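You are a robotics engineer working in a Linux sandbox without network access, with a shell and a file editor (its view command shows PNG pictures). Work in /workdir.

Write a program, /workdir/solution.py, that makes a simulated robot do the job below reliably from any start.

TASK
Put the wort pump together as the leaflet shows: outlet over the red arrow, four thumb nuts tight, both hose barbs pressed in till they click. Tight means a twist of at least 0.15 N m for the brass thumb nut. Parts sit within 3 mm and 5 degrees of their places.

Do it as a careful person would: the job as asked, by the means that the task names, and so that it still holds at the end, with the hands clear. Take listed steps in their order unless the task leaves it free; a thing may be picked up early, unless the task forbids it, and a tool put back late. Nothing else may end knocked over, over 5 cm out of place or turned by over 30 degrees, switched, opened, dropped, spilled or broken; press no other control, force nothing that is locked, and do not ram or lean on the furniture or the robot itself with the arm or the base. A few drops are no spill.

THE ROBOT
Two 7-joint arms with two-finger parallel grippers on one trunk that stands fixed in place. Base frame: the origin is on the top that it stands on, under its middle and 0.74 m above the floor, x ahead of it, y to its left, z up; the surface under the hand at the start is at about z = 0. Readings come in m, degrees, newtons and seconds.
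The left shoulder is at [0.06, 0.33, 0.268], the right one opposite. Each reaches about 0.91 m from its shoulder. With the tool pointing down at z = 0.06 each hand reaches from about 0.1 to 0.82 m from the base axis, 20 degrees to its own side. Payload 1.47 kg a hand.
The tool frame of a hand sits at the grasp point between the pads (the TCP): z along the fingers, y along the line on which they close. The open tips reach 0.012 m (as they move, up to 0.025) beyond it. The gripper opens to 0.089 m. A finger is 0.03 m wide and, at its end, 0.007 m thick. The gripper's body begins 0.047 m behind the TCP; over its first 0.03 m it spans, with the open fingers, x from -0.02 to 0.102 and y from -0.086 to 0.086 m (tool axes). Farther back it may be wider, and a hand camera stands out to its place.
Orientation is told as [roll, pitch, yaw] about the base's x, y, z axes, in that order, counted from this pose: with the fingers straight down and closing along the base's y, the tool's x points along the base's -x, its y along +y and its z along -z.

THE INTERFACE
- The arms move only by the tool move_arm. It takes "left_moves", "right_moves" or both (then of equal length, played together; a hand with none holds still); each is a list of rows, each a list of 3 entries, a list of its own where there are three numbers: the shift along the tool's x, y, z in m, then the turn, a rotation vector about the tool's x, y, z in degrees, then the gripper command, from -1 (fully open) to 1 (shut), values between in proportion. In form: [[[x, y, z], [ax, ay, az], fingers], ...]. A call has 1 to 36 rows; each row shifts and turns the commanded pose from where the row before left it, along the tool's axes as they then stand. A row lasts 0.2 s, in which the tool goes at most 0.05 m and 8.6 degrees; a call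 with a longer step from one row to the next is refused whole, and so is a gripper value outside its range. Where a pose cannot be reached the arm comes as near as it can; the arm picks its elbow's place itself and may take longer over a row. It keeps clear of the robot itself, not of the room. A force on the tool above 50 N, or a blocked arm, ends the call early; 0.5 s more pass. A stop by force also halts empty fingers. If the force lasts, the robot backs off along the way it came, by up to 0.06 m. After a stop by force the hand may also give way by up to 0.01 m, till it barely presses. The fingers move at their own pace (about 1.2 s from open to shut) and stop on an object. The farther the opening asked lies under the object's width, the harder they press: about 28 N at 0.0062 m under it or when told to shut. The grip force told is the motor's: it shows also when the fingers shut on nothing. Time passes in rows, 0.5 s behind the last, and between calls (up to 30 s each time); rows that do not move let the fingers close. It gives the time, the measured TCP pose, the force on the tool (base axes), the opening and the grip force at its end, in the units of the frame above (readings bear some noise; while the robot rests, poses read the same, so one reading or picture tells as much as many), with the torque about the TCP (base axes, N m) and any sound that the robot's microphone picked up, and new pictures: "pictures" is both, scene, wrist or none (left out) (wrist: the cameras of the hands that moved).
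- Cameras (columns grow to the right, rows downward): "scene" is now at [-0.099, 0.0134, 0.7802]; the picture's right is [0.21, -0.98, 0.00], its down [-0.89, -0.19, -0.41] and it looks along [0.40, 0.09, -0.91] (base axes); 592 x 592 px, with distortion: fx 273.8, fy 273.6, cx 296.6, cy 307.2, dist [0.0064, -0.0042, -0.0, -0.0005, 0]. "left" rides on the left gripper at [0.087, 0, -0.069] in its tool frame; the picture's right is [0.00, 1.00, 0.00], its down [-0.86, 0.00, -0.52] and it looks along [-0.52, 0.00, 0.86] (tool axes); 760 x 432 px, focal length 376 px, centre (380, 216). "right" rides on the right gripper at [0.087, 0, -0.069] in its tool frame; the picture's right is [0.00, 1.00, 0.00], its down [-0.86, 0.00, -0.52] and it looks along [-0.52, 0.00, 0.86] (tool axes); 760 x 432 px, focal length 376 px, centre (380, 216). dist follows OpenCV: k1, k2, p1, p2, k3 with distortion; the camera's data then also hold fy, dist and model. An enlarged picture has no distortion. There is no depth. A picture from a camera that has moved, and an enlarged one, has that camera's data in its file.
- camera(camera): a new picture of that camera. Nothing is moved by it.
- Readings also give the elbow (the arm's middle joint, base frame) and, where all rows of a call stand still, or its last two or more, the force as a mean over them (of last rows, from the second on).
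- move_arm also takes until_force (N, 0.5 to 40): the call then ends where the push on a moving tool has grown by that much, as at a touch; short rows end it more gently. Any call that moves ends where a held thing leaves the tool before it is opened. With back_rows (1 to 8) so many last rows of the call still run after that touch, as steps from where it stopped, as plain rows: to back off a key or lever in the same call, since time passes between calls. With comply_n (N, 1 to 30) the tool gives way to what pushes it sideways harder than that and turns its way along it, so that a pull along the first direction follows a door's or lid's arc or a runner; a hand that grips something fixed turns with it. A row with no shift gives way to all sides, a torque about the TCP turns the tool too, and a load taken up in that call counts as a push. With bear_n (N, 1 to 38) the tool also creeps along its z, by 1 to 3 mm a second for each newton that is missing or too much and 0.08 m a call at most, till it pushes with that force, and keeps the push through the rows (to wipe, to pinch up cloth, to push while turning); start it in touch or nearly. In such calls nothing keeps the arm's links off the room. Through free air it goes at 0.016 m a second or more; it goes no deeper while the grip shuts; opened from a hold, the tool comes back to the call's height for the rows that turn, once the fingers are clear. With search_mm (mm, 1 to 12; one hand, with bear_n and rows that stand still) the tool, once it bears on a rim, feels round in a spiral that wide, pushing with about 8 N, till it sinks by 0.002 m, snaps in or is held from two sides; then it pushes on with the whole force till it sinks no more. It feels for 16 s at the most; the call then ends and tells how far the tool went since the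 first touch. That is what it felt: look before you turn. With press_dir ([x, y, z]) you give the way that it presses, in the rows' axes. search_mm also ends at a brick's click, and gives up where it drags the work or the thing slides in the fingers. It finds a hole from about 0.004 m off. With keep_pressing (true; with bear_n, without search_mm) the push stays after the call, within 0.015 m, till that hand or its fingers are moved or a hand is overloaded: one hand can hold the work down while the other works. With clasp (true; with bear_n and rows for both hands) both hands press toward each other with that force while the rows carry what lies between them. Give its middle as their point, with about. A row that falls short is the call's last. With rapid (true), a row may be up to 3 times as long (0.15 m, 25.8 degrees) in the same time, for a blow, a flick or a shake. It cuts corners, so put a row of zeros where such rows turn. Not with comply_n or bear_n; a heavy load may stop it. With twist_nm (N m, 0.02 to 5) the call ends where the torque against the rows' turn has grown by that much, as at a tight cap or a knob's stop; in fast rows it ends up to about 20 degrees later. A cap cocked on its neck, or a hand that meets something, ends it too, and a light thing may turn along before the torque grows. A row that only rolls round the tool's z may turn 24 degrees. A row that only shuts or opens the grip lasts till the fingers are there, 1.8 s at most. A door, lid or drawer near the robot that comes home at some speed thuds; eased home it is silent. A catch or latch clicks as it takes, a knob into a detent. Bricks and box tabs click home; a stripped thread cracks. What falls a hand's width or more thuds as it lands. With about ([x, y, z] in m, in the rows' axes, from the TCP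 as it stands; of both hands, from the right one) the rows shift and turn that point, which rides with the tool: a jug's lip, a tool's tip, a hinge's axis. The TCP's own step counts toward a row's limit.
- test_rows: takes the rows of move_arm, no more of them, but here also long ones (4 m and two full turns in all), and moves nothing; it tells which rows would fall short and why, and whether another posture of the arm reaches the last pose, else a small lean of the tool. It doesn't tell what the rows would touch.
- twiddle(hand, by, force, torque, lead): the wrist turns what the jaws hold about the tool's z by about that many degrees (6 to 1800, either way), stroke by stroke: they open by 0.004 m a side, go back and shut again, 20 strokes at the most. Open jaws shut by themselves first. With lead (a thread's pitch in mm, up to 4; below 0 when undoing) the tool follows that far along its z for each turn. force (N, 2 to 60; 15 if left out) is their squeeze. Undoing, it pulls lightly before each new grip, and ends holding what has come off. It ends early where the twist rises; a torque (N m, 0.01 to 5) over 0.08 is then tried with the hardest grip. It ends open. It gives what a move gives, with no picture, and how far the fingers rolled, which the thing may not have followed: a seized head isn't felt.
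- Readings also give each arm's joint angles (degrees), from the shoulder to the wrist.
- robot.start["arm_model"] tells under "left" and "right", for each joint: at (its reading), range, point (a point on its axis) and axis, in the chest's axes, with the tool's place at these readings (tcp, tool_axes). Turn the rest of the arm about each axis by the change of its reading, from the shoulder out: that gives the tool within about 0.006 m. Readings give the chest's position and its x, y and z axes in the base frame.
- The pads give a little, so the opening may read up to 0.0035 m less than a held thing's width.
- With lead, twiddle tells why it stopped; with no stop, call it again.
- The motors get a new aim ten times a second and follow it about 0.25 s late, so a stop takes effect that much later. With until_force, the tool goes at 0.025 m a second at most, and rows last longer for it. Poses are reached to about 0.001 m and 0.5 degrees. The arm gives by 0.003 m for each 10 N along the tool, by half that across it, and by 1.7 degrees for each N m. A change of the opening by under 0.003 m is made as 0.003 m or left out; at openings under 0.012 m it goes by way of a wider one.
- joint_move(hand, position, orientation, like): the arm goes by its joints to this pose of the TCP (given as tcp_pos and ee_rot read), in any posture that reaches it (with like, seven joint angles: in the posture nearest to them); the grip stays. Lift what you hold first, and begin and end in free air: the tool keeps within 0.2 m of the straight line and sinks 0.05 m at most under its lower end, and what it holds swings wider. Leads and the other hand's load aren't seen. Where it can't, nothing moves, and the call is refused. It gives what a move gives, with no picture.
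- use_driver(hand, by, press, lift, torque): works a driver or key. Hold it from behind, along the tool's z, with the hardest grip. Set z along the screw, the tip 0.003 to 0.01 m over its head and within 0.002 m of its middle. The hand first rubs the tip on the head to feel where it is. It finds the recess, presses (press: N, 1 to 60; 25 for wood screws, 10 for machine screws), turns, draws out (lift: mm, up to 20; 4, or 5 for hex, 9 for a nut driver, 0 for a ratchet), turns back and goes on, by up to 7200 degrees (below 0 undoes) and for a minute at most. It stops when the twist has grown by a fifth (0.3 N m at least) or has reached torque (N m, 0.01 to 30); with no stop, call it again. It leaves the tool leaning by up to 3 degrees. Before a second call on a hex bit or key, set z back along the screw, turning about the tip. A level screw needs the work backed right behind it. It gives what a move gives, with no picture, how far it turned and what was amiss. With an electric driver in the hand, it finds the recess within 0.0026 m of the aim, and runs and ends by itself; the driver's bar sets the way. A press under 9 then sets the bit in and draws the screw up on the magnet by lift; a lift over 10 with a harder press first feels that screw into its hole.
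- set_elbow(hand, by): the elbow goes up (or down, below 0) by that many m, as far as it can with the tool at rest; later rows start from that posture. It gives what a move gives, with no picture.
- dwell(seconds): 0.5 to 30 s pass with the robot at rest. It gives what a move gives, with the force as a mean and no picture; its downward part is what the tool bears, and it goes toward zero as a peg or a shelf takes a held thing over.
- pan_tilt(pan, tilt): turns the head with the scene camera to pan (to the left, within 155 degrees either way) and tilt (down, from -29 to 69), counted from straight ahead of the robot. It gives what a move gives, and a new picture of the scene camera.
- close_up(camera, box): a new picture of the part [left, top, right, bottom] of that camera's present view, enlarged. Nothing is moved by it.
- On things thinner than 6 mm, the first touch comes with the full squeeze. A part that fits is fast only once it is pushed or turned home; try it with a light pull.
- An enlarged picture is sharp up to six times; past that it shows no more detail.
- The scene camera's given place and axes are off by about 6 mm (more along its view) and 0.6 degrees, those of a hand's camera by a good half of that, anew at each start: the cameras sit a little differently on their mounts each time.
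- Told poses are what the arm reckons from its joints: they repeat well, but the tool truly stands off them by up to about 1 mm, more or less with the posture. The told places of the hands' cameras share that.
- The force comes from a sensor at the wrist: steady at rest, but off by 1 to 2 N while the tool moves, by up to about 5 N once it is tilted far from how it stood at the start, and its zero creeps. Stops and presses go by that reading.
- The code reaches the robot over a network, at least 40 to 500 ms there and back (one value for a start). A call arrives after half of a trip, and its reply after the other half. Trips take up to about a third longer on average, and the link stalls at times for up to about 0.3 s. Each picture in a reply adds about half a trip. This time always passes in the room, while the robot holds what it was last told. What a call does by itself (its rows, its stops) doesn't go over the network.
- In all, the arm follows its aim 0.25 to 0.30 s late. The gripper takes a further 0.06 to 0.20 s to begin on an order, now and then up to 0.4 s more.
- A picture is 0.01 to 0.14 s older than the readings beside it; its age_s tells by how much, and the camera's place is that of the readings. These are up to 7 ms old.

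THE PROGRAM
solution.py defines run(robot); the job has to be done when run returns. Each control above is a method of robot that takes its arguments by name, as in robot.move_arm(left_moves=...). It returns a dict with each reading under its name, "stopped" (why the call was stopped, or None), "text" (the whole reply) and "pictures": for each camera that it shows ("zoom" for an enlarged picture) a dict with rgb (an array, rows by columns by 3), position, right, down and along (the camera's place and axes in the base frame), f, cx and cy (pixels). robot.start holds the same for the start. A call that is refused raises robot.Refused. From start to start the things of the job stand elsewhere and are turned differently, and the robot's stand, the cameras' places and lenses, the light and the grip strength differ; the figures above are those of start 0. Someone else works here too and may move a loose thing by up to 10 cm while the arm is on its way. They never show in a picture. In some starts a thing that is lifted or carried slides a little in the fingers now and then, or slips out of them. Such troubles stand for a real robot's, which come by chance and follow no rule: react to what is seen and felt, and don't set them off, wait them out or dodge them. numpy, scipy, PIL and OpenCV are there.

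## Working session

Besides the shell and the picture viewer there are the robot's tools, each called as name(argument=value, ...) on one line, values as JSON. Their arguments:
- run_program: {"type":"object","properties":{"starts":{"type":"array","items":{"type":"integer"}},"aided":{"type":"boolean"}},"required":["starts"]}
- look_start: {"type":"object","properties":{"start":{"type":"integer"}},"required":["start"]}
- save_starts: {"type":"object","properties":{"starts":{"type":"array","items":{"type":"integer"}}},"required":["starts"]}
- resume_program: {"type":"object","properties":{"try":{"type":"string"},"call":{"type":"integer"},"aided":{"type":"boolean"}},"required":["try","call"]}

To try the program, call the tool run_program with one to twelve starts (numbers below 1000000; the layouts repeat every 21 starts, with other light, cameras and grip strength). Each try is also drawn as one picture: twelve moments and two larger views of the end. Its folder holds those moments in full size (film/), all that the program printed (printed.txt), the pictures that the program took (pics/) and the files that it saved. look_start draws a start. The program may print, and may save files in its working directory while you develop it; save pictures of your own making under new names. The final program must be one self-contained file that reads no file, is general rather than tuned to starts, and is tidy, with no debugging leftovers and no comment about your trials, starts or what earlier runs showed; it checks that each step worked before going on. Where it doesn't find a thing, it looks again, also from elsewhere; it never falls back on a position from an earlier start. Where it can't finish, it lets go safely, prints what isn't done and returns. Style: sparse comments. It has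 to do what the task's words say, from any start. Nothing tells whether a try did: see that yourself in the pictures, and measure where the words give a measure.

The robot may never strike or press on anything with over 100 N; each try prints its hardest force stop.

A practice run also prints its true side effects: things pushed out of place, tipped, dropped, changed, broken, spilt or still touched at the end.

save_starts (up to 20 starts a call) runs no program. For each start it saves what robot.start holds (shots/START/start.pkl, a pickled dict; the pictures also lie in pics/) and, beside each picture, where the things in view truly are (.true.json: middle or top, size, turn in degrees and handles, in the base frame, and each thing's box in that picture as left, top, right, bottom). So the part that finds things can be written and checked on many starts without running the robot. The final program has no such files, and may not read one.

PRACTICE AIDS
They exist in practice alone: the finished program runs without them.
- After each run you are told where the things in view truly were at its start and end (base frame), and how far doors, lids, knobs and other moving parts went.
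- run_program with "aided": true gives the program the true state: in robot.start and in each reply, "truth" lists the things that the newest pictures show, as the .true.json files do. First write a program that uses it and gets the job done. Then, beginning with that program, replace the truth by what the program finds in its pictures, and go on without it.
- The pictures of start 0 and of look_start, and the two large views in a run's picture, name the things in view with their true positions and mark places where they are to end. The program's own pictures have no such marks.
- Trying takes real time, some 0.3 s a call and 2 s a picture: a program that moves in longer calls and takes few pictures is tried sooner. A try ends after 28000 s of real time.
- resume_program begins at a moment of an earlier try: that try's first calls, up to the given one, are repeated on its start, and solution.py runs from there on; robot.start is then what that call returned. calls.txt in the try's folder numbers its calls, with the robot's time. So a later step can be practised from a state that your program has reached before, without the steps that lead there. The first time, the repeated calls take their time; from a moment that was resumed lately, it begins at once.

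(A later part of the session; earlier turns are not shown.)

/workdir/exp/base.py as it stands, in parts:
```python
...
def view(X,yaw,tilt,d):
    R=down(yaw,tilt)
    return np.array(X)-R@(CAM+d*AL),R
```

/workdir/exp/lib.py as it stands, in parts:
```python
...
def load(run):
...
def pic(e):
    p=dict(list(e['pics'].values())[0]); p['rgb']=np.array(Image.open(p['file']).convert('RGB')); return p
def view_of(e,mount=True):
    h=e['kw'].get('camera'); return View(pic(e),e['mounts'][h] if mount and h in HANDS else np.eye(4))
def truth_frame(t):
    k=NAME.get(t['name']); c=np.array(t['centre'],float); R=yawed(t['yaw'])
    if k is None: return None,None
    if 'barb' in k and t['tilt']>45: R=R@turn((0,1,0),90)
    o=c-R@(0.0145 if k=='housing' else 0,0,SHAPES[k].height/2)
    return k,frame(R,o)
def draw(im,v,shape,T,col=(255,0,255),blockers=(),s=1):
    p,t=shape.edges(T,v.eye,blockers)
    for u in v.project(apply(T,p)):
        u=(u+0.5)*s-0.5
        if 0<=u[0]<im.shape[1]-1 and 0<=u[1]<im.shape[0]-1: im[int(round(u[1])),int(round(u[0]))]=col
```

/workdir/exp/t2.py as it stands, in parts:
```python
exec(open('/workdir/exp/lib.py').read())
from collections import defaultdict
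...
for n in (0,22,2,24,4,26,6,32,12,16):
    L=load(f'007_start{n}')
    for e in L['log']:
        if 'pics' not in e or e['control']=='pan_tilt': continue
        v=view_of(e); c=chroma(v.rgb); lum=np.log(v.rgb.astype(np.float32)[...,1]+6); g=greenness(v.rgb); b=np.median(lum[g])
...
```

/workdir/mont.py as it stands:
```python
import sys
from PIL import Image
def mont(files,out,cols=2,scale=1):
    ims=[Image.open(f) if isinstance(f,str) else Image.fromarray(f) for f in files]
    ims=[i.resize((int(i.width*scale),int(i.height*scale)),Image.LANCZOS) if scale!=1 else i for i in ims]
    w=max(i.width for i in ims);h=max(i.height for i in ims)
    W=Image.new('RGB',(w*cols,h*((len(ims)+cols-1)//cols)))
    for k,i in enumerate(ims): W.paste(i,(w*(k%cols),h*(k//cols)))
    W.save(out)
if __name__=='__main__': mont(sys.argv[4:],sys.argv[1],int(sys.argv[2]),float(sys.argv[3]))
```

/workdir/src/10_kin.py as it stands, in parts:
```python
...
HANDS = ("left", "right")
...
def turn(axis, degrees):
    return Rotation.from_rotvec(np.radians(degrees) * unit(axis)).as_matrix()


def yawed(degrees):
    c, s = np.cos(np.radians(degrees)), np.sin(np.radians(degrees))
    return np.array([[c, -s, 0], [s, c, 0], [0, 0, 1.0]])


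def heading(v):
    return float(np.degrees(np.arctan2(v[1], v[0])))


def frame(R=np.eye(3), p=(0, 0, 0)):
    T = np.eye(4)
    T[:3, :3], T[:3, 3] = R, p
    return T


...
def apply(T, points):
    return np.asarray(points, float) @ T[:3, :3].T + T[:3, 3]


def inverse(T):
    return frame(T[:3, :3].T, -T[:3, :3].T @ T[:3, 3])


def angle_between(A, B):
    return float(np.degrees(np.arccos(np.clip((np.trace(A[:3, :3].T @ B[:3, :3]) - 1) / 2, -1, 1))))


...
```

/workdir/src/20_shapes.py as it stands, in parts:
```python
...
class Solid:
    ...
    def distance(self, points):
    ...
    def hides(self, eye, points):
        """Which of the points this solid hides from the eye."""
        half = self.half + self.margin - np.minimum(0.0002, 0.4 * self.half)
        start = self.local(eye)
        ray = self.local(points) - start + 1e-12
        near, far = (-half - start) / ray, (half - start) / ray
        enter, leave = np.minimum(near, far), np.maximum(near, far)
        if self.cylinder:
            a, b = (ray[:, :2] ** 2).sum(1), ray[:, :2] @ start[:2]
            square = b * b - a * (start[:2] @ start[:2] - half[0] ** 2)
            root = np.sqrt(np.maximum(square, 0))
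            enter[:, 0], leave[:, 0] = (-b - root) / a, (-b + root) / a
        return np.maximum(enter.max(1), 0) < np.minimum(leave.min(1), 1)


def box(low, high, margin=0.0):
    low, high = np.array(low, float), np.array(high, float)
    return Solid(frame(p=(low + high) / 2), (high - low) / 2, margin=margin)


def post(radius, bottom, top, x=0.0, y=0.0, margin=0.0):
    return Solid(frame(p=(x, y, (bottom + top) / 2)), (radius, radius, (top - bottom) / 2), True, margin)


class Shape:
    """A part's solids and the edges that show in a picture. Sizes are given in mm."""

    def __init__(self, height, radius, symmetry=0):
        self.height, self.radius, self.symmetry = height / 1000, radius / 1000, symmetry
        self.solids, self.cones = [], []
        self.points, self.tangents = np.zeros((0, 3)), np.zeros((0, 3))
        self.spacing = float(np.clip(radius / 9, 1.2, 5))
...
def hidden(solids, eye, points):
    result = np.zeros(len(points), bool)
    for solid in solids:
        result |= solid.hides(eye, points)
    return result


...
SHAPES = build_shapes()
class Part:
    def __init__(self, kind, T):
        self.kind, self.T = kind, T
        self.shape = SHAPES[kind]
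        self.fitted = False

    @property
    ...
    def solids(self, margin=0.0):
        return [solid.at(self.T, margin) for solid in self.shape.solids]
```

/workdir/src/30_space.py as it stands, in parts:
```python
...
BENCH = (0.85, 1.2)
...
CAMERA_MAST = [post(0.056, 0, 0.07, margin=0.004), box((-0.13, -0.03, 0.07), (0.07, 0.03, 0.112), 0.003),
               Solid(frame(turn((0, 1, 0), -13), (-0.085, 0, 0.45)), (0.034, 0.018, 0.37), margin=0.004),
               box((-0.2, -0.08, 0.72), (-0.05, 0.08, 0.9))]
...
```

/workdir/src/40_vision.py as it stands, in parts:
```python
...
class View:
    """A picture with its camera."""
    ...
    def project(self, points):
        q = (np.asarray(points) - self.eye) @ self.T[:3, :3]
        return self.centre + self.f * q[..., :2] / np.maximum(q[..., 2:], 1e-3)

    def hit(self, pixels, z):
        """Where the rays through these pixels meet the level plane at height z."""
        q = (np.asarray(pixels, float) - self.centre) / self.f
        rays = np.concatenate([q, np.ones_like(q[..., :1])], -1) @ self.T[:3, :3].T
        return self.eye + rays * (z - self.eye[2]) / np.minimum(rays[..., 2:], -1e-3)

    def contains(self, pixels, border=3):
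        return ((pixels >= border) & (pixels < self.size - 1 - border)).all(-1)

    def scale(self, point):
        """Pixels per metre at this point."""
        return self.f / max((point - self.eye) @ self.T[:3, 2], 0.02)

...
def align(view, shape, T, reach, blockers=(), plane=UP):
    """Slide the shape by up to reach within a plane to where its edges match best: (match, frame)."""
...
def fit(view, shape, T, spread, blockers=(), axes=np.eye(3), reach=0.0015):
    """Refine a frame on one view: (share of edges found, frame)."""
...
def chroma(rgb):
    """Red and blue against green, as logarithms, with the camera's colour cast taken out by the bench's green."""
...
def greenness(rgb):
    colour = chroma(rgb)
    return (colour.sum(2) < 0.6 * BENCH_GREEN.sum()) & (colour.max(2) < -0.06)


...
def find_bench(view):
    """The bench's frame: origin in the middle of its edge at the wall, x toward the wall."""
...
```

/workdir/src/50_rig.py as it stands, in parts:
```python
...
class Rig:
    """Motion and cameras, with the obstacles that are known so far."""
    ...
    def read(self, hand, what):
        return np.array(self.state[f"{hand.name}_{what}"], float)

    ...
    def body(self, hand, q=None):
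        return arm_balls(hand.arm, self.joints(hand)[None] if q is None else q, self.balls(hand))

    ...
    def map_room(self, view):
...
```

View /workdir/pics/a.png

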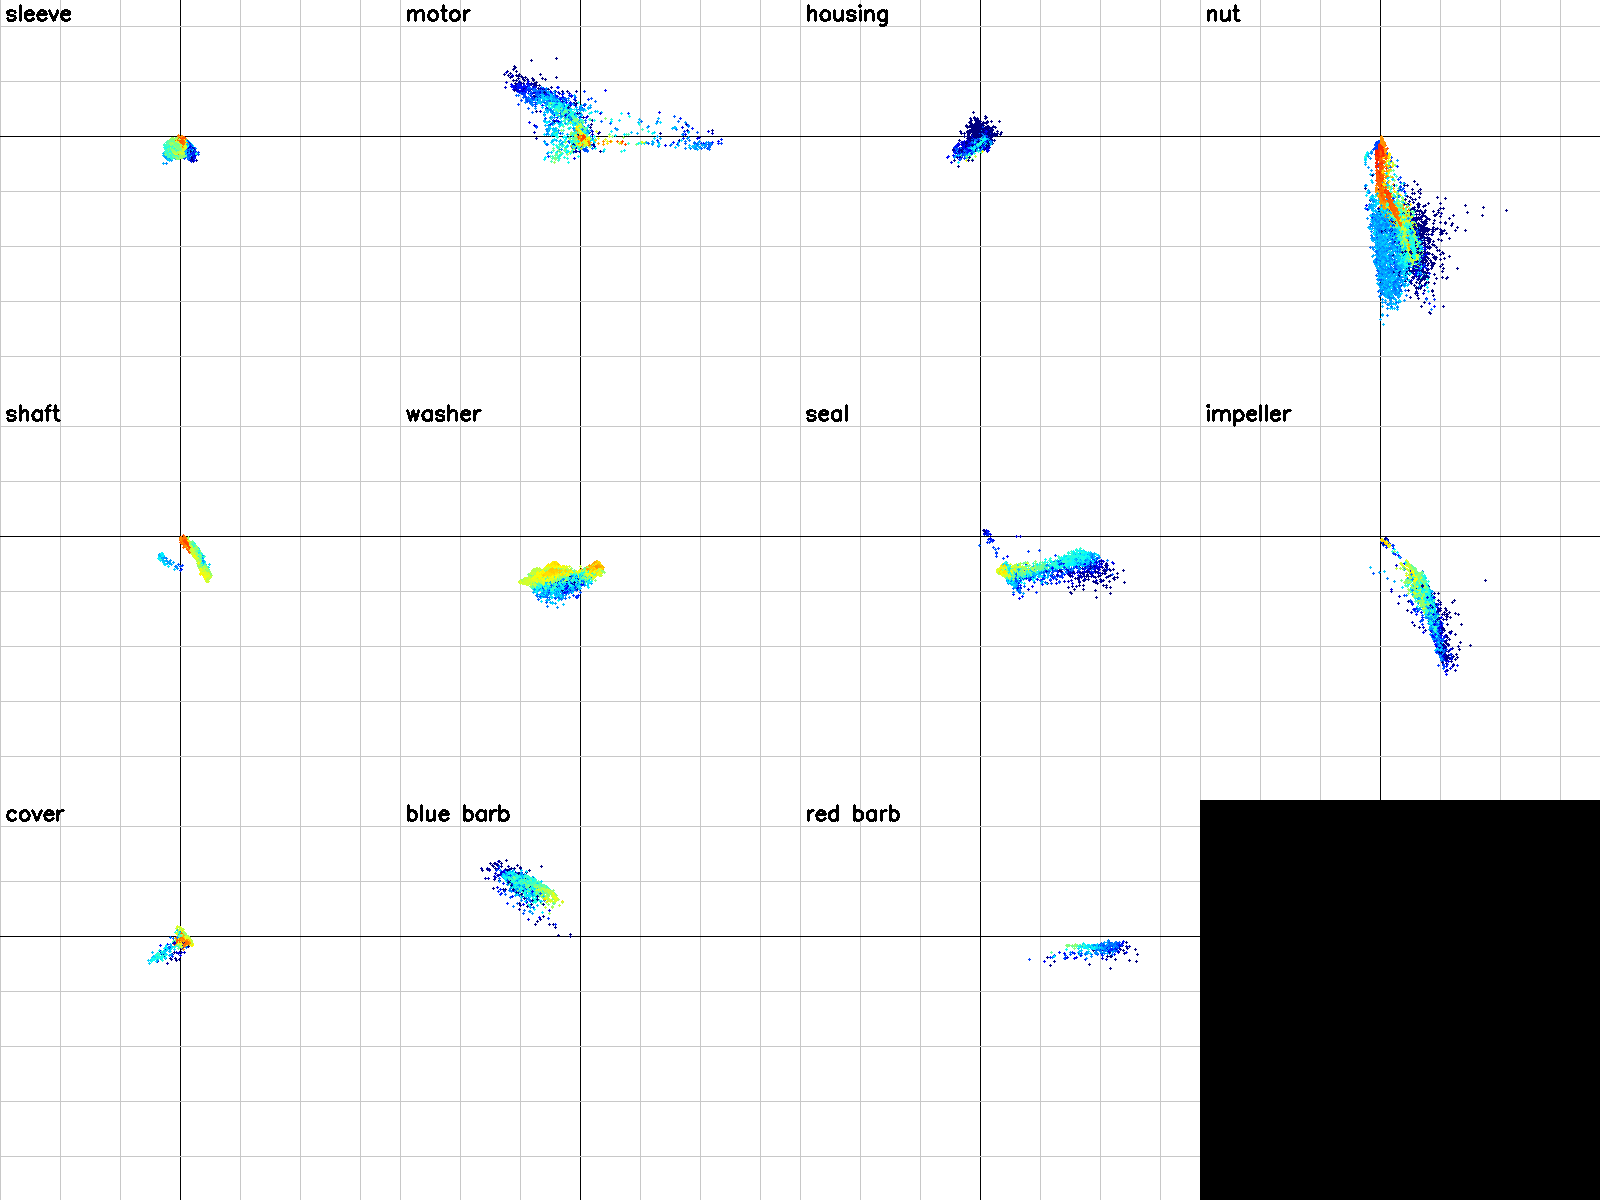

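```bash
cd /workdir && python - <<'E'
s=open('src/20_shapes.py').read()
s=s.replace('''        return np.maximum(enter.max(1), 0) < np.minimum(leave.min(1), 1)

''','''        return np.maximum(enter.max(1), 0) < np.minimum(leave.min(1), 1)

    def corners(self):
        a = np.radians(np.arange(45, 405, 22.5 if self.cylinder else 90))
        ring = np.c_[np.cos(a), np.sin(a), np.ones_like(a)] * (1 if self.cylinder else (2 ** 0.5, 2 ** 0.5, 1))
        return apply(self.T, np.vstack([ring, ring * (1, 1, -1)]) * self.half)


class Balls:
    def __init__(self, centres, radii):
        self.centres, self.radii = centres, radii

    def hides(self, eye, points):
        rays, offsets = points - eye, self.centres - eye
        t = np.clip(rays @ offsets.T / (rays ** 2).sum(1, keepdims=True), 0, 1)
        misses = np.linalg.norm(t[..., None] * rays[:, None] - offsets, axis=2)
        return ((misses < self.radii) & (t > 0)).any(1)

''')
s=s.replace('''    def __init__(self, kind, T):
        self.kind, self.T = kind, T
        self.shape = SHAPES[kind]
        self.fitted = False
''','''    def __init__(self, kind, T, score=1.0):
        self.kind, self.T, self.score = kind, T, score
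        self.shape = SHAPES[kind]
        self.fitted = False
''')
open('src/20_shapes.py','w').write(s)
E
cat > src/45_detect.py <<'E'


# ---------------------------------------------------------------- finding parts

ON_SIDE, UPSIDE_DOWN = turn((0, 1, 0), 90), turn((0, 1, 0), 180)
BOARD_TOP = 0.028

# kind: colour, least share of that colour, least edge match, height in the parts board, radius on which it lies
LOOKS = {
    "motor": ("blue", 0.2, 0.33, None, None),
    "board": ("wood", 0.5, 0.3, None, None),
    "housing": ("dark", 0.4, 0.4, None, None),
    "cover": ("white", 0.4, 0.42, None, None),
    "impeller": ("orange", 0.4, 0.4, None, None),
    "seal": ("red", 0.12, 0.5, 0.036, None),
    "red barb": ("red", 0.55, 0.25, None, 0.011),
    "blue barb": ("blue", 0.55, 0.25, None, 0.011),
    "nut": ("yellow", 0.25, 0.5, None, 0.0112),
    "washer": ("green", 0.35, 0.55, 0.036, None),
    "sleeve": ("white", 0.35, 0.5, None, 0.007),
    "shaft": ("white", 0.2, 0.4, 0.004, 0.004),
}


def colour_masks(view):
    red, blue = np.moveaxis(chroma(view.rgb), 2, 0)
    green = greenness(view.rgb)
    light = view.smooth[..., 1] - np.median(view.smooth[..., 1][green] if green.any() else view.smooth[..., 1])
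    plain = (np.abs(red) < 0.13) & (np.abs(blue) < 0.22) & ~green
    return {
        "blue": (blue - red > 0.4) & (blue > 0.12),
        "red": (red > 0.45) & (red + blue > 0.25),
        "orange": (red > 0.25) & (blue < -0.42) & (red + blue < 0.1),
        "yellow": (red > -0.14) & (red + blue < -0.42) & (blue < -0.45),
        "wood": (red > 0.08) & (red < 0.4) & (blue < -0.14) & (blue > -0.6),
        "green": (red < -0.15) & (blue < -0.27) & (red + blue < -0.56),
        "white": plain & (light > -0.45),
        "dark": ~green & (np.abs(red) < 0.25) & (np.abs(blue) < 0.25) & (light < -0.3),
    }


def silhouette(view, solids):
    mask = np.zeros(view.rgb.shape[:2], np.uint8)
    for solid in solids:
        cv2.fillConvexPoly(mask, cv2.convexHull(np.round(view.project(solid.corners())).astype(np.int32)), 1)
    return mask


def resting_poses(kind, on_board, fallen):
    """How a part may rest: (axes, height of its origin, range of yaws that look different)."""
    shape, (stowed, side) = SHAPES[kind], LOOKS[kind][3:]
    floor = BOARD_TOP if on_board and kind != "board" else 0.0
    upright = (np.eye(3), floor, min(shape.symmetry, 180 if kind in ("motor", "board") else 360))
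    lying = [(ON_SIDE, floor + side, 180 if kind in ("sleeve", "shaft") else 360)] if side else []
    if stowed:
        poses = [(np.eye(3), stowed, 0)] if on_board else []
        return poses + (lying or [upright]) if fallen else poses
    if "barb" in kind:
        return lying + [upright] * fallen
    if fallen and kind in ("nut", "impeller", "cover"):
        lying.append((UPSIDE_DOWN, floor + shape.height, shape.symmetry))
    return [upright] + lying * fallen


def yaw_spread(shape, T):
    """The spread of a fit in which a part stays on what it rests on."""
    turns = shape.symmetry or abs(T[2, 2]) < 0.9
    return 0.003, 0.003, 0, 0, 0, 4.0 if turns else 0


def match_at(view, kind, pixel, poses, blockers):
    """The best match of a part in any of the poses, near this pixel: (edge match, frame)."""
    shape, trials = SHAPES[kind], []
    for R, z, yaws in poses:
        middle = R @ (0, 0, shape.height / 2)
        at = view.hit(pixel, z + middle[2])
        for yaw in np.arange(0, max(yaws, 1), 6 if shape.radius > 0.03 else 12):
            T = frame(yawed(yaw) @ R, at - yawed(yaw) @ middle)
            trials.append(align(view, shape, T, 0.55 * max(shape.radius, shape.height / 2), blockers))
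    best = 0.0, None
    for match, T in sorted(trials, key=lambda t: -t[0])[:3]:
        if match > 0.15:
            T = fit(view, shape, T, yaw_spread(shape, T), blockers, reach=0.05 * shape.radius + 0.001)[1]
            best = max(best, (align(view, shape, T, 0, blockers)[0], T), key=lambda t: t[0])
    return best


def on_bench(bench, point):
    x, y, _ = apply(inverse(bench), point)
    return -BENCH[0] - 0.01 < x < 0.01 and abs(y) < BENCH[1] / 2 + 0.01


def detect(view, kinds, bench, blockers, board=None, fallen=False):
    """The parts of these kinds that show in a view; blockers are things that stand in the way."""
    masks, found, blockers = colour_masks(view), [], list(blockers)
    free = np.ones(view.rgb.shape[:2], bool)
    for kind in (k for k in LOOKS if k in kinds):
        colour, least_share, least_match = LOOKS[kind][:3]
        shape, mask = SHAPES[kind], masks[colour]
        blobs = cv2.morphologyEx((mask & free).astype(np.uint8), cv2.MORPH_CLOSE, np.ones((3, 3), np.uint8))
        _, _, stats, centres = cv2.connectedComponentsWithStats(blobs)
        for i in 1 + np.argsort(-stats[1:, 4])[:60]:
            spot = view.hit(centres[i], min(shape.height, 0.04))
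            size = stats[i, 4] / (view.scale(spot) * shape.radius) ** 2
            if (not 0.12 < size < 16 or not free[tuple(centres[i, ::-1].astype(int))] or not on_bench(bench, spot)
                    or hidden(blockers, view.eye, spot[None])[0]):
                continue
            on_board = board is not None and board.solids()[0].distance(spot * (1, 1, 0)) < 0.001
            poses = resting_poses(kind, on_board, fallen)
            match, T = match_at(view, kind, centres[i], poses, blockers)
            if match < least_match:
                continue
            part = Part(kind, T, match)
            inside = silhouette(view, part.solids())
            k = 2 * int(0.25 * shape.radius * view.scale(spot)) + 3
            around = cv2.dilate(inside, np.ones((k, k), np.uint8)) > cv2.dilate(inside, np.ones((3, 3), np.uint8))
            inside = inside > 0
            share, spill = mask[inside].mean(), (mask & free)[around].sum() / max(around.sum(), 1)
            if share < least_share or spill > 0.6 * share or free[inside].mean() < 0.6:
                continue
            found.append(part)
            if kind == "board":
                board = part
            else:
                free &= ~inside
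            if kind in ("motor", "board"):
                blockers += part.solids()
    return found
E
cat > exp/t3.py <<'E'
exec(open('/workdir/exp/lib.py').read())
from collections import defaultdict
class FR:
    def __init__(s,st): s.start=st
S=defaultdict(list); ims=[]
runs=sys.argv[1:] or [f'007_start{n}' for n in (0,22,2,24,4,26,6,32,12,16)]
for run in runs:
    L=load(run); g=Rig(FR(L['start'])); t0=time.time()
    truth=[truth_frame(t) for t in {str(t['centre']):t for e in L['log'] for t in e['truth'] or []}.values()]
    board=None; best={}
    for e in L['log']:
        if 'pics' not in e: continue
        v=view_of(e); g.state=e['state']
        if e['control']=='pan_tilt': g.map_room(v)
        bl=g.room[-1:]+CAMERA_MAST[:3]+[Balls(*(lambda c,r:(c[0],r))(*g.body(h))) for h in g.hands if h.name!=e['kw'].get('camera')]
        if e['kw'].get('camera') in HANDS:
            c,r=g.body(g.hands[HANDS.index(e['kw']['camera'])]); bl.append(Balls(c[0,:6],r[:6]))
        big=[p for p in best.values()]
        F=detect(v,('motor','board') if e['control']=='pan_tilt' else [k for k in LOOKS if k not in best],g.bench,bl+[s for p in big for s in p.solids()],best.get('board'))
        im=v.rgb.copy(); bad=False
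        for p in F:
            if p.kind in('motor','board'): best[p.kind]=p
            d=min([(np.linalg.norm((T-p.T)[:3,3]),angle_between(T,p.T)) for k,T in truth if k==p.kind] or [(9,9)])
            S[p.kind].append((p.score,d[0]*1000)); draw(im,v,p.shape,p.T)
            cv2.putText(im,f'{p.kind} {p.score:.2f}',tuple(v.project(p.middle).astype(int)+(10,-10)),0,.5,(255,255,0),1)
            if 0.03<d[0]<9 or (d[0]<9 and (p.kind=='housing' or 'barb' in p.kind) and d[1]>10): print(run,'odd',p.kind,round(p.score,2),p.middle.round(3),np.round(d,3)); bad=True
        for k,T in truth:
            if k and k not in best and e['control']!='pan_tilt' and v.contains(v.project(T[:3,3]),35) and not hidden(bl+[s for p in best.values() for s in p.solids()],v.eye,apply(T,[(0,0,SHAPES[k].height*.8)]))[0] and not any(p.kind==k and np.linalg.norm((T-p.T)[:3,3])<.03 for p in F):
                print(run,'miss',k,os.path.basename(pic(e)['file'])); bad=True; cv2.circle(im,tuple(v.project(T[:3,3]).astype(int)),25,(255,0,0),1)
        if bad: ims.append(im)
    print(run,list(best),round(time.time()-t0))
for k,r in S.items(): print(k,len(r),np.percentile([x[0] for x in r],(0,5,25,50,95)).round(2))
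pickle.dump(ims,open('/tmp/ims.pkl','wb'))
if ims: mont(ims[:12],'/workdir/pics/a.png',4,0.66)
E
time python exp/t3.py
```

```text
007_start0 miss washer 006_zoom.png
007_start0 miss washer 006_zoom.png
007_start0 miss washer 009_zoom.png
007_start0 miss washer 009_zoom.png
007_start0 miss housing 012_left.png
007_start0 miss washer 014_left.png
007_start0 miss washer 014_left.png
007_start0 miss seal 014_left.png
007_start0 miss nut 014_left.png
007_start0 miss washer 021_right.png
007_start0 miss washer 021_right.png
007_start0 miss seal 021_right.png
007_start0 ['board', 'motor'] 17
007_start22 miss washer 007_zoom.png
007_start22 miss washer 007_zoom.png
007_start22 miss washer 010_zoom.png
007_start22 miss washer 010_zoom.png
007_start22 miss seal 010_zoom.png
007_start22 odd cover 0.6 [0.571 0.074 0.014] [  0.377 161.757]
007_start22 miss housing 012_left.png
007_start22 miss washer 012_left.png
007_start22 miss seal 012_left.png
007_start22 miss washer 015_left.png
007_start22 miss seal 015_left.png
007_start22 miss sleeve 015_left.png
007_start22 miss washer 022_right.png
007_start22 miss washer 022_right.png
007_start22 miss seal 022_right.png
007_start22 ['board', 'motor'] 18
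007_start2 miss seal 006_zoom.png
007_start2 miss washer 007_zoom.png
007_start2 miss washer 007_zoom.png
007_start2 miss impeller 009_zoom.png
007_start2 miss seal 009_zoom.png
007_start2 miss washer 010_zoom.png
007_start2 miss washer 010_zoom.png
007_start2 miss red barb 010_zoom.png
007_start2 odd cover 0.58 [0.596 0.113 0.014] [  0.604 144.733]
007_start2 miss impeller 012_left.png
007_start2 miss blue barb 012_left.png
007_start2 miss shaft 015_left.png
007_start2 miss washer 015_left.png
007_start2 miss impeller 015_left.png
007_start2 miss washer 015_left.png
007_start2 miss seal 015_left.png
007_start2 miss washer 020_right.png
007_start2 miss washer 020_right.png
007_start2 miss seal 020_right.png
007_start2 miss nut 020_right.png
007_start2 miss red barb 020_right.png
007_start2 odd blue barb 0.27 [0.268 0.199 0.011] [ 0.237 90.67 ]
007_start2 miss impeller 022_right.png
007_start2 ['board', 'motor'] 18
007_start24 miss shaft 006_zoom.png
007_start24 miss washer 006_zoom.png
007_start24 miss washer 006_zoom.png
007_start24 miss seal 006_zoom.png
007_start24 miss washer 009_zoom.png
007_start24 miss washer 009_zoom.png
007_start24 miss seal 009_zoom.png
007_start24 ['board', 'motor'] 19
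007_start4 miss washer 007_zoom.png
007_start4 miss washer 007_zoom.png
007_start4 miss washer 010_zoom.png
007_start4 miss washer 010_zoom.png
007_start4 miss sleeve 012_left.png
007_start4 miss nut 012_left.png
007_start4 miss seal 015_left.png
007_start4 miss nut 015_left.png
007_start4 miss nut 015_left.png
007_start4 miss washer 020_right.png
007_start4 miss washer 020_right.png
007_start4 miss seal 020_right.png
007_start4 miss washer 022_right.png
007_start4 miss washer 022_right.png
007_start4 miss seal 022_right.png
007_start4 miss nut 022_right.png
007_start4 ['motor', 'board'] 21
007_start26 miss shaft 008_zoom.png
007_start26 miss washer 008_zoom.png
007_start26 miss washer 008_zoom.png
007_start26 miss seal 008_zoom.png
007_start26 odd housing 0.54 [ 0.401 -0.012  0.025] [1.5000e-02 9.0254e+01]
007_start26 miss motor 010_zoom.png
007_start26 miss seal 010_zoom.png
007_start26 miss washer 011_zoom.png
007_start26 miss washer 011_zoom.png
007_start26 miss seal 011_zoom.png
007_start26 miss motor 016_left.png
007_start26 ['board', 'motor'] 19
007_start6 miss washer 006_zoom.png
007_start6 miss washer 006_zoom.png
007_start6 miss washer 009_zoom.png
007_start6 miss washer 009_zoom.png
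007_start6 odd cover 0.47 [0.533 0.076 0.014] [ 0.266 26.671]
007_start6 miss seal 011_left.png
007_start6 miss seal 014_left.png
007_start6 miss red barb 014_left.png
007_start6 miss washer 021_right.png
007_start6 miss washer 021_right.png
007_start6 miss seal 021_right.png
007_start6 miss nut 021_right.png
007_start6 ['motor', 'board'] 21
007_start32 odd blue barb 0.55 [ 0.207 -0.229  0.011] [3.9000e-02 9.0117e+01]
007_start32 miss washer 007_zoom.png
007_start32 miss washer 007_zoom.png
007_start32 miss blue barb 007_zoom.png
007_start32 odd blue barb 0.5 [ 0.207 -0.229  0.011] [3.900e-02 8.992e+01]
007_start32 miss washer 010_zoom.png
007_start32 miss washer 010_zoom.png
007_start32 miss seal 010_zoom.png
007_start32 odd cover 0.52 [0.558 0.071 0.014] [  0.254 110.391]
007_start32 miss impeller 013_left.png
007_start32 miss seal 015_left.png
007_start32 miss nut 015_left.png
007_start32 odd blue barb 0.29 [ 0.208 -0.223  0.011] [3.3000e-02 9.0792e+01]
007_start32 miss washer 020_right.png
007_start32 miss seal 020_right.png
007_start32 miss nut 020_right.png
007_start32 miss blue barb 020_right.png
007_start32 odd blue barb 0.54 [ 0.207 -0.223  0.011] [3.3000e-02 9.0236e+01]
007_start32 miss washer 023_right.png
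007_start32 miss washer 023_right.png
007_start32 miss seal 023_right.png
007_start32 miss nut 023_right.png
007_start32 miss blue barb 023_right.png
007_start32 miss shaft 023_right.png
007_start32 ['motor', 'board'] 20
007_start12 odd nut 0.58 [0.727 0.083 0.008] [  0.506 125.   ]
007_start12 miss washer 006_zoom.png
007_start12 miss washer 006_zoom.png
007_start12 miss washer 009_zoom.png
007_start12 miss washer 009_zoom.png
007_start12 miss seal 009_zoom.png
007_start12 miss housing 011_left.png
007_start12 miss nut 011_left.png
007_start12 miss seal 014_left.png
007_start12 miss nut 014_left.png
007_start12 miss blue barb 014_left.png
007_start12 miss washer 018_right.png
007_start12 miss washer 018_right.png
007_start12 miss seal 018_right.png
007_start12 miss nut 018_right.png
007_start12 miss washer 021_right.png
007_start12 miss washer 021_right.png
007_start12 miss seal 021_right.png
007_start12 miss shaft 021_right.png
007_start12 ['board', 'motor'] 22
007_start16 miss seal 006_zoom.png
007_start16 miss washer 007_zoom.png
007_start16 miss washer 007_zoom.png
007_start16 miss seal 007_zoom.png
007_start16 odd red barb 0.27 [0.399 0.129 0.011] [ 0.147 97.862]
007_start16 miss washer 010_zoom.png
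007_start16 miss sleeve 012_left.png
007_start16 miss seal 015_left.png
007_start16 miss washer 020_right.png
007_start16 miss washer 020_right.png
007_start16 miss seal 020_right.png
007_start16 miss sleeve 022_right.png
007_start16 miss red barb 022_right.png
007_start16 ['board', 'motor'] 19
board 10 [0.8  0.81 0.83 0.83 0.88]
housing 37 [0.49 0.52 0.64 0.7  0.76]
sleeve 144 [0.58 0.68 0.76 0.85 0.94]
motor 10 [0.36 0.39 0.49 0.54 0.73]
nut 127 [0.58 0.78 0.86 0.89 0.96]
red barb 26 [0.26 0.27 0.33 0.4  0.65]
blue barb 33 [0.27 0.28 0.35 0.5  0.71]
shaft 27 [0.42 0.43 0.5  0.59 0.76]
cover 25 [0.47 0.53 0.6  0.74 0.84]
impeller 28 [0.53 0.53 0.62 0.68 0.76]
real	3m15.340s
user	3m10.645s
sys	0m2.427s
```

```bash
cd /workdir && sed -i 's/spot = view.hit(centres\[i\], min(shape.height, 0.04))/spot = view.hit(centres[i], 0.035)/' src/45_detect.py && python exp/t3.py 007_start2 007_start32 007_start12 007_start26 | tail -50
```

```text
007_start2 miss impeller 022_right.png
007_start2 ['board', 'motor'] 18
007_start32 odd blue barb 0.55 [ 0.207 -0.229  0.011] [3.9000e-02 9.0117e+01]
007_start32 miss washer 007_zoom.png
007_start32 miss washer 007_zoom.png
007_start32 miss blue barb 007_zoom.png
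007_start32 odd blue barb 0.5 [ 0.207 -0.229  0.011] [3.900e-02 8.992e+01]
007_start32 miss washer 010_zoom.png
007_start32 odd cover 0.52 [0.558 0.071 0.014] [  0.254 110.391]
007_start32 miss impeller 013_left.png
007_start32 miss nut 015_left.png
007_start32 odd blue barb 0.29 [ 0.208 -0.223  0.011] [3.3000e-02 9.0792e+01]
007_start32 miss nut 020_right.png
007_start32 miss blue barb 020_right.png
007_start32 odd blue barb 0.54 [ 0.207 -0.223  0.011] [3.3000e-02 9.0236e+01]
007_start32 miss washer 023_right.png
007_start32 miss nut 023_right.png
007_start32 miss blue barb 023_right.png
007_start32 miss shaft 023_right.png
007_start32 ['motor', 'board'] 17
007_start12 odd nut 0.58 [0.727 0.083 0.008] [  0.506 125.   ]
007_start12 miss washer 006_zoom.png
007_start12 miss washer 006_zoom.png
007_start12 miss washer 009_zoom.png
007_start12 miss housing 011_left.png
007_start12 miss nut 011_left.png
007_start12 miss nut 014_left.png
007_start12 miss blue barb 014_left.png
007_start12 miss nut 018_right.png
007_start12 miss washer 021_right.png
007_start12 miss shaft 021_right.png
007_start12 ['board', 'motor'] 18
007_start26 miss shaft 008_zoom.png
007_start26 odd housing 0.54 [ 0.401 -0.012  0.025] [1.5000e-02 9.0254e+01]
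007_start26 miss motor 010_zoom.png
007_start26 odd cover 0.45 [0.586 0.099 0.014] [ 0.257 95.011]
007_start26 miss motor 016_left.png
007_start26 ['board', 'motor'] 17
board 4 [0.8  0.8  0.82 0.83 0.83]
housing 16 [0.51 0.53 0.64 0.67 0.76]
blue barb 12 [0.27 0.28 0.42 0.54 0.62]
sleeve 57 [0.71 0.74 0.81 0.88 0.93]
motor 4 [0.36 0.38 0.47 0.51 0.7 ]
seal 20 [0.65 0.65 0.78 0.83 0.9 ]
nut 50 [0.58 0.78 0.86 0.88 0.95]
washer 23 [0.6  0.65 0.77 0.81 0.86]
red barb 5 [0.26 0.27 0.3  0.32 0.41]
shaft 9 [0.43 0.43 0.48 0.5  0.67]
cover 12 [0.45 0.49 0.6  0.7  0.82]
impeller 7 [0.53 0.56 0.63 0.7  0.75]
```

View /workdir/pics/a.png

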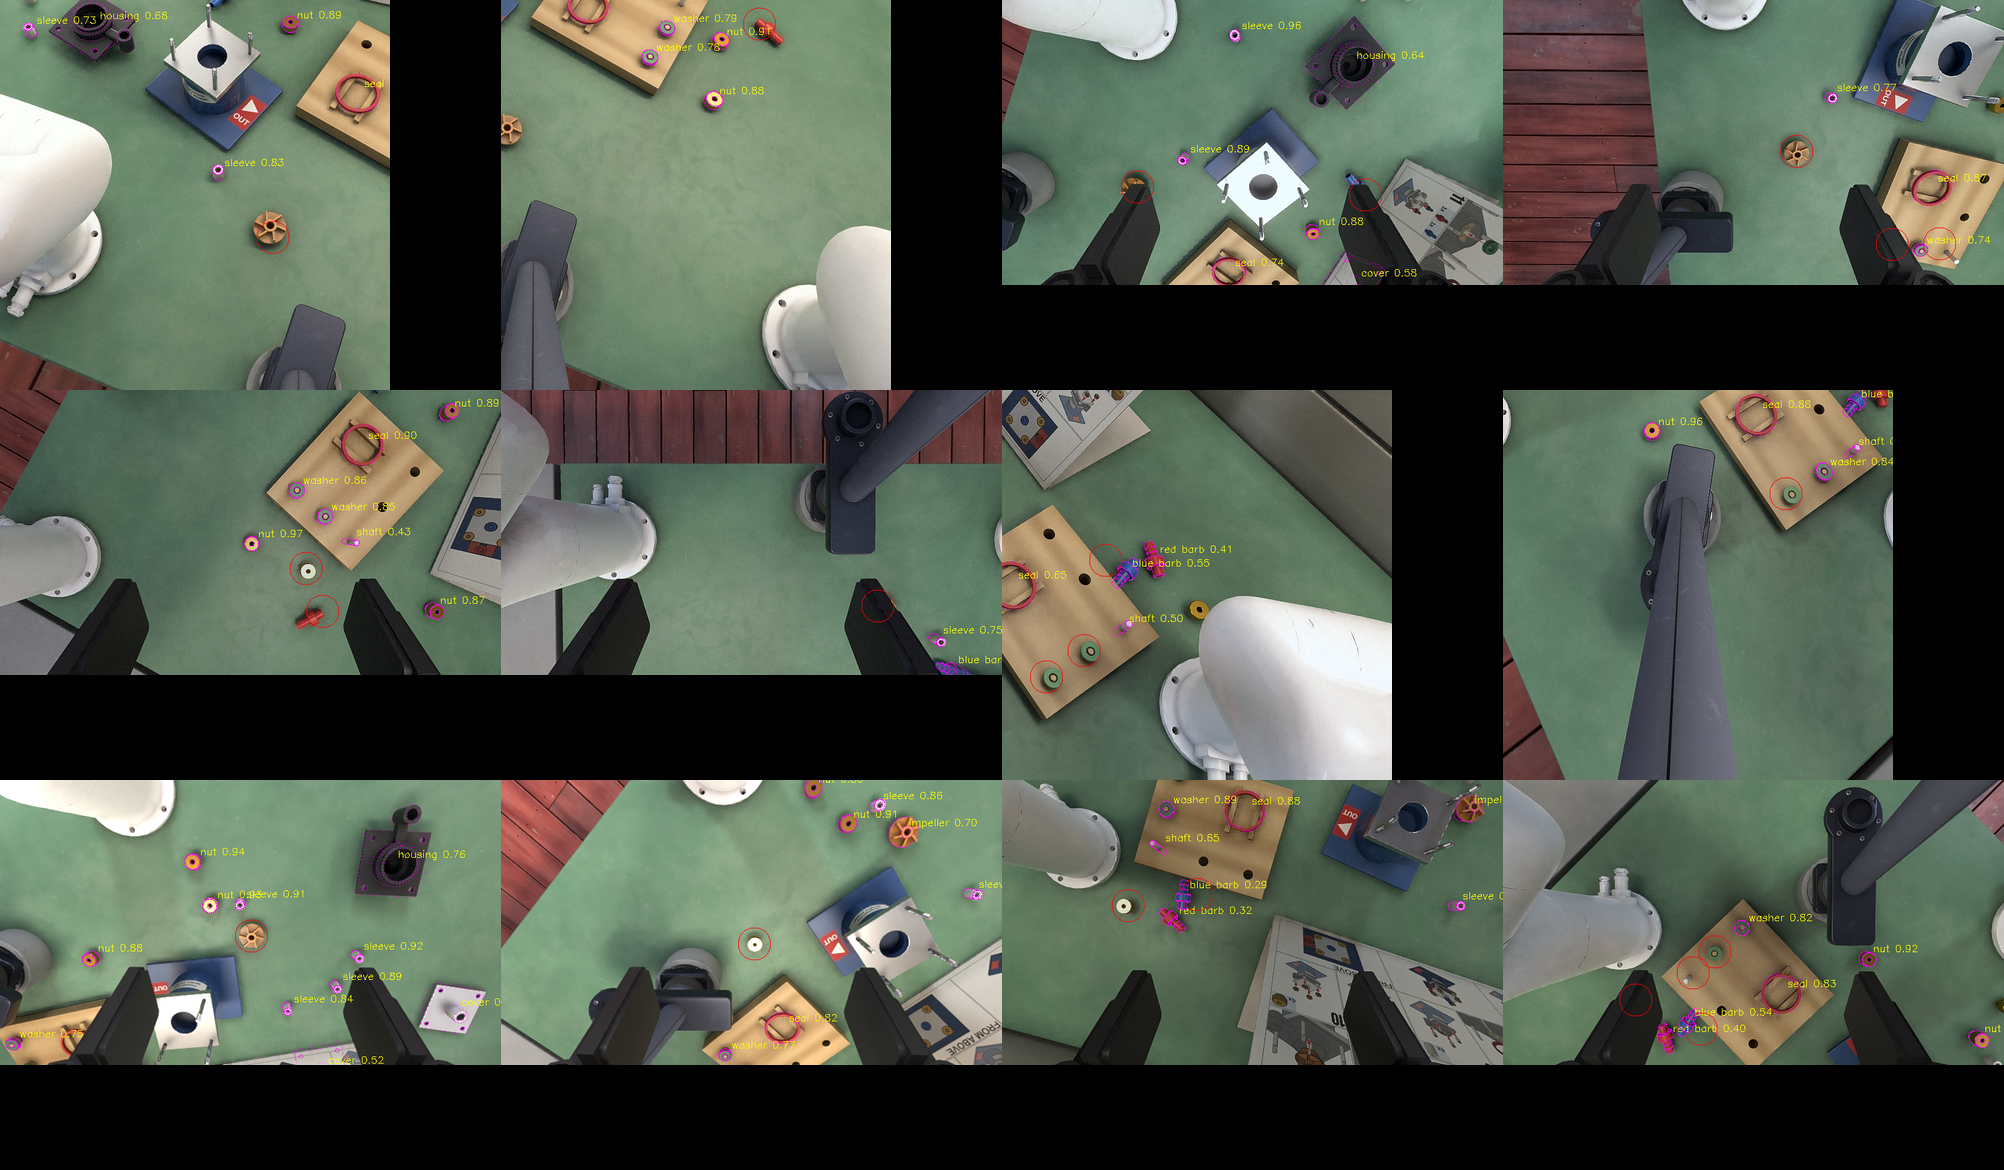

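```bash
cd /workdir && cat > exp/t4.py <<'E'
exec(open('/workdir/exp/lib.py').read())
L=load('007_start32'); print([t for t in L['log'][5]['truth']+L['log'][7]['truth'] if 'barb' in t['name']])
L=pickle.load(open('/workdir/runs/005_start14/log.pkl','rb')); ims=[]
s=pickle.load(open('/workdir/shots/14/start.pkl','rb')); B=find_bench(View(s['pictures']['scene']))
for i in (34,35,36):
    v=View(L[i]['pic']); m=colour_masks(v)
    for k in('blue barb','red barb'):
        mask=m[LOOKS[k][0]]
        if mask.mean()<0.01: continue
        c=np.argwhere(mask).mean(0)[::-1]
        sc,T=match_at(v,k,c,resting_poses(k,False,False),[])
        sh,T=fit(v,SHAPES[k],T,(.003,.003,.003,0,0,3)); print(i,k,sc,sh,T[:3,3],heading(T[:3,2]))
        im=v.rgb.copy(); draw(im,v,SHAPES[k],T,(255,255,0)); ims.append(im)
mont(ims,'/workdir/pics/a.png',2,1.2)
E
python exp/t4.py
```

```text
[{'name': 'blue hose barb', 'centre': [0.206, -0.222, 0.011], 'size': [0.022, 0.022, 0.045], 'yaw': -124.0, 'tilt': 90, 'foot_top_z': [-0.004, 0.026]}]
34 blue barb 0.5682239532470703 0.6882919073104858 [ 0.22329599 -0.07768639  0.0125352 ] -43.79622688367143
35 blue barb 0.5699560642242432 0.6625730991363525 [ 0.22286916 -0.07845468  0.01111336] -44.136097518654005
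36 blue barb 0.8461847305297852 0.6931729912757874 [ 0.22815715 -0.07155978  0.01143974] -43.79418322609584
```

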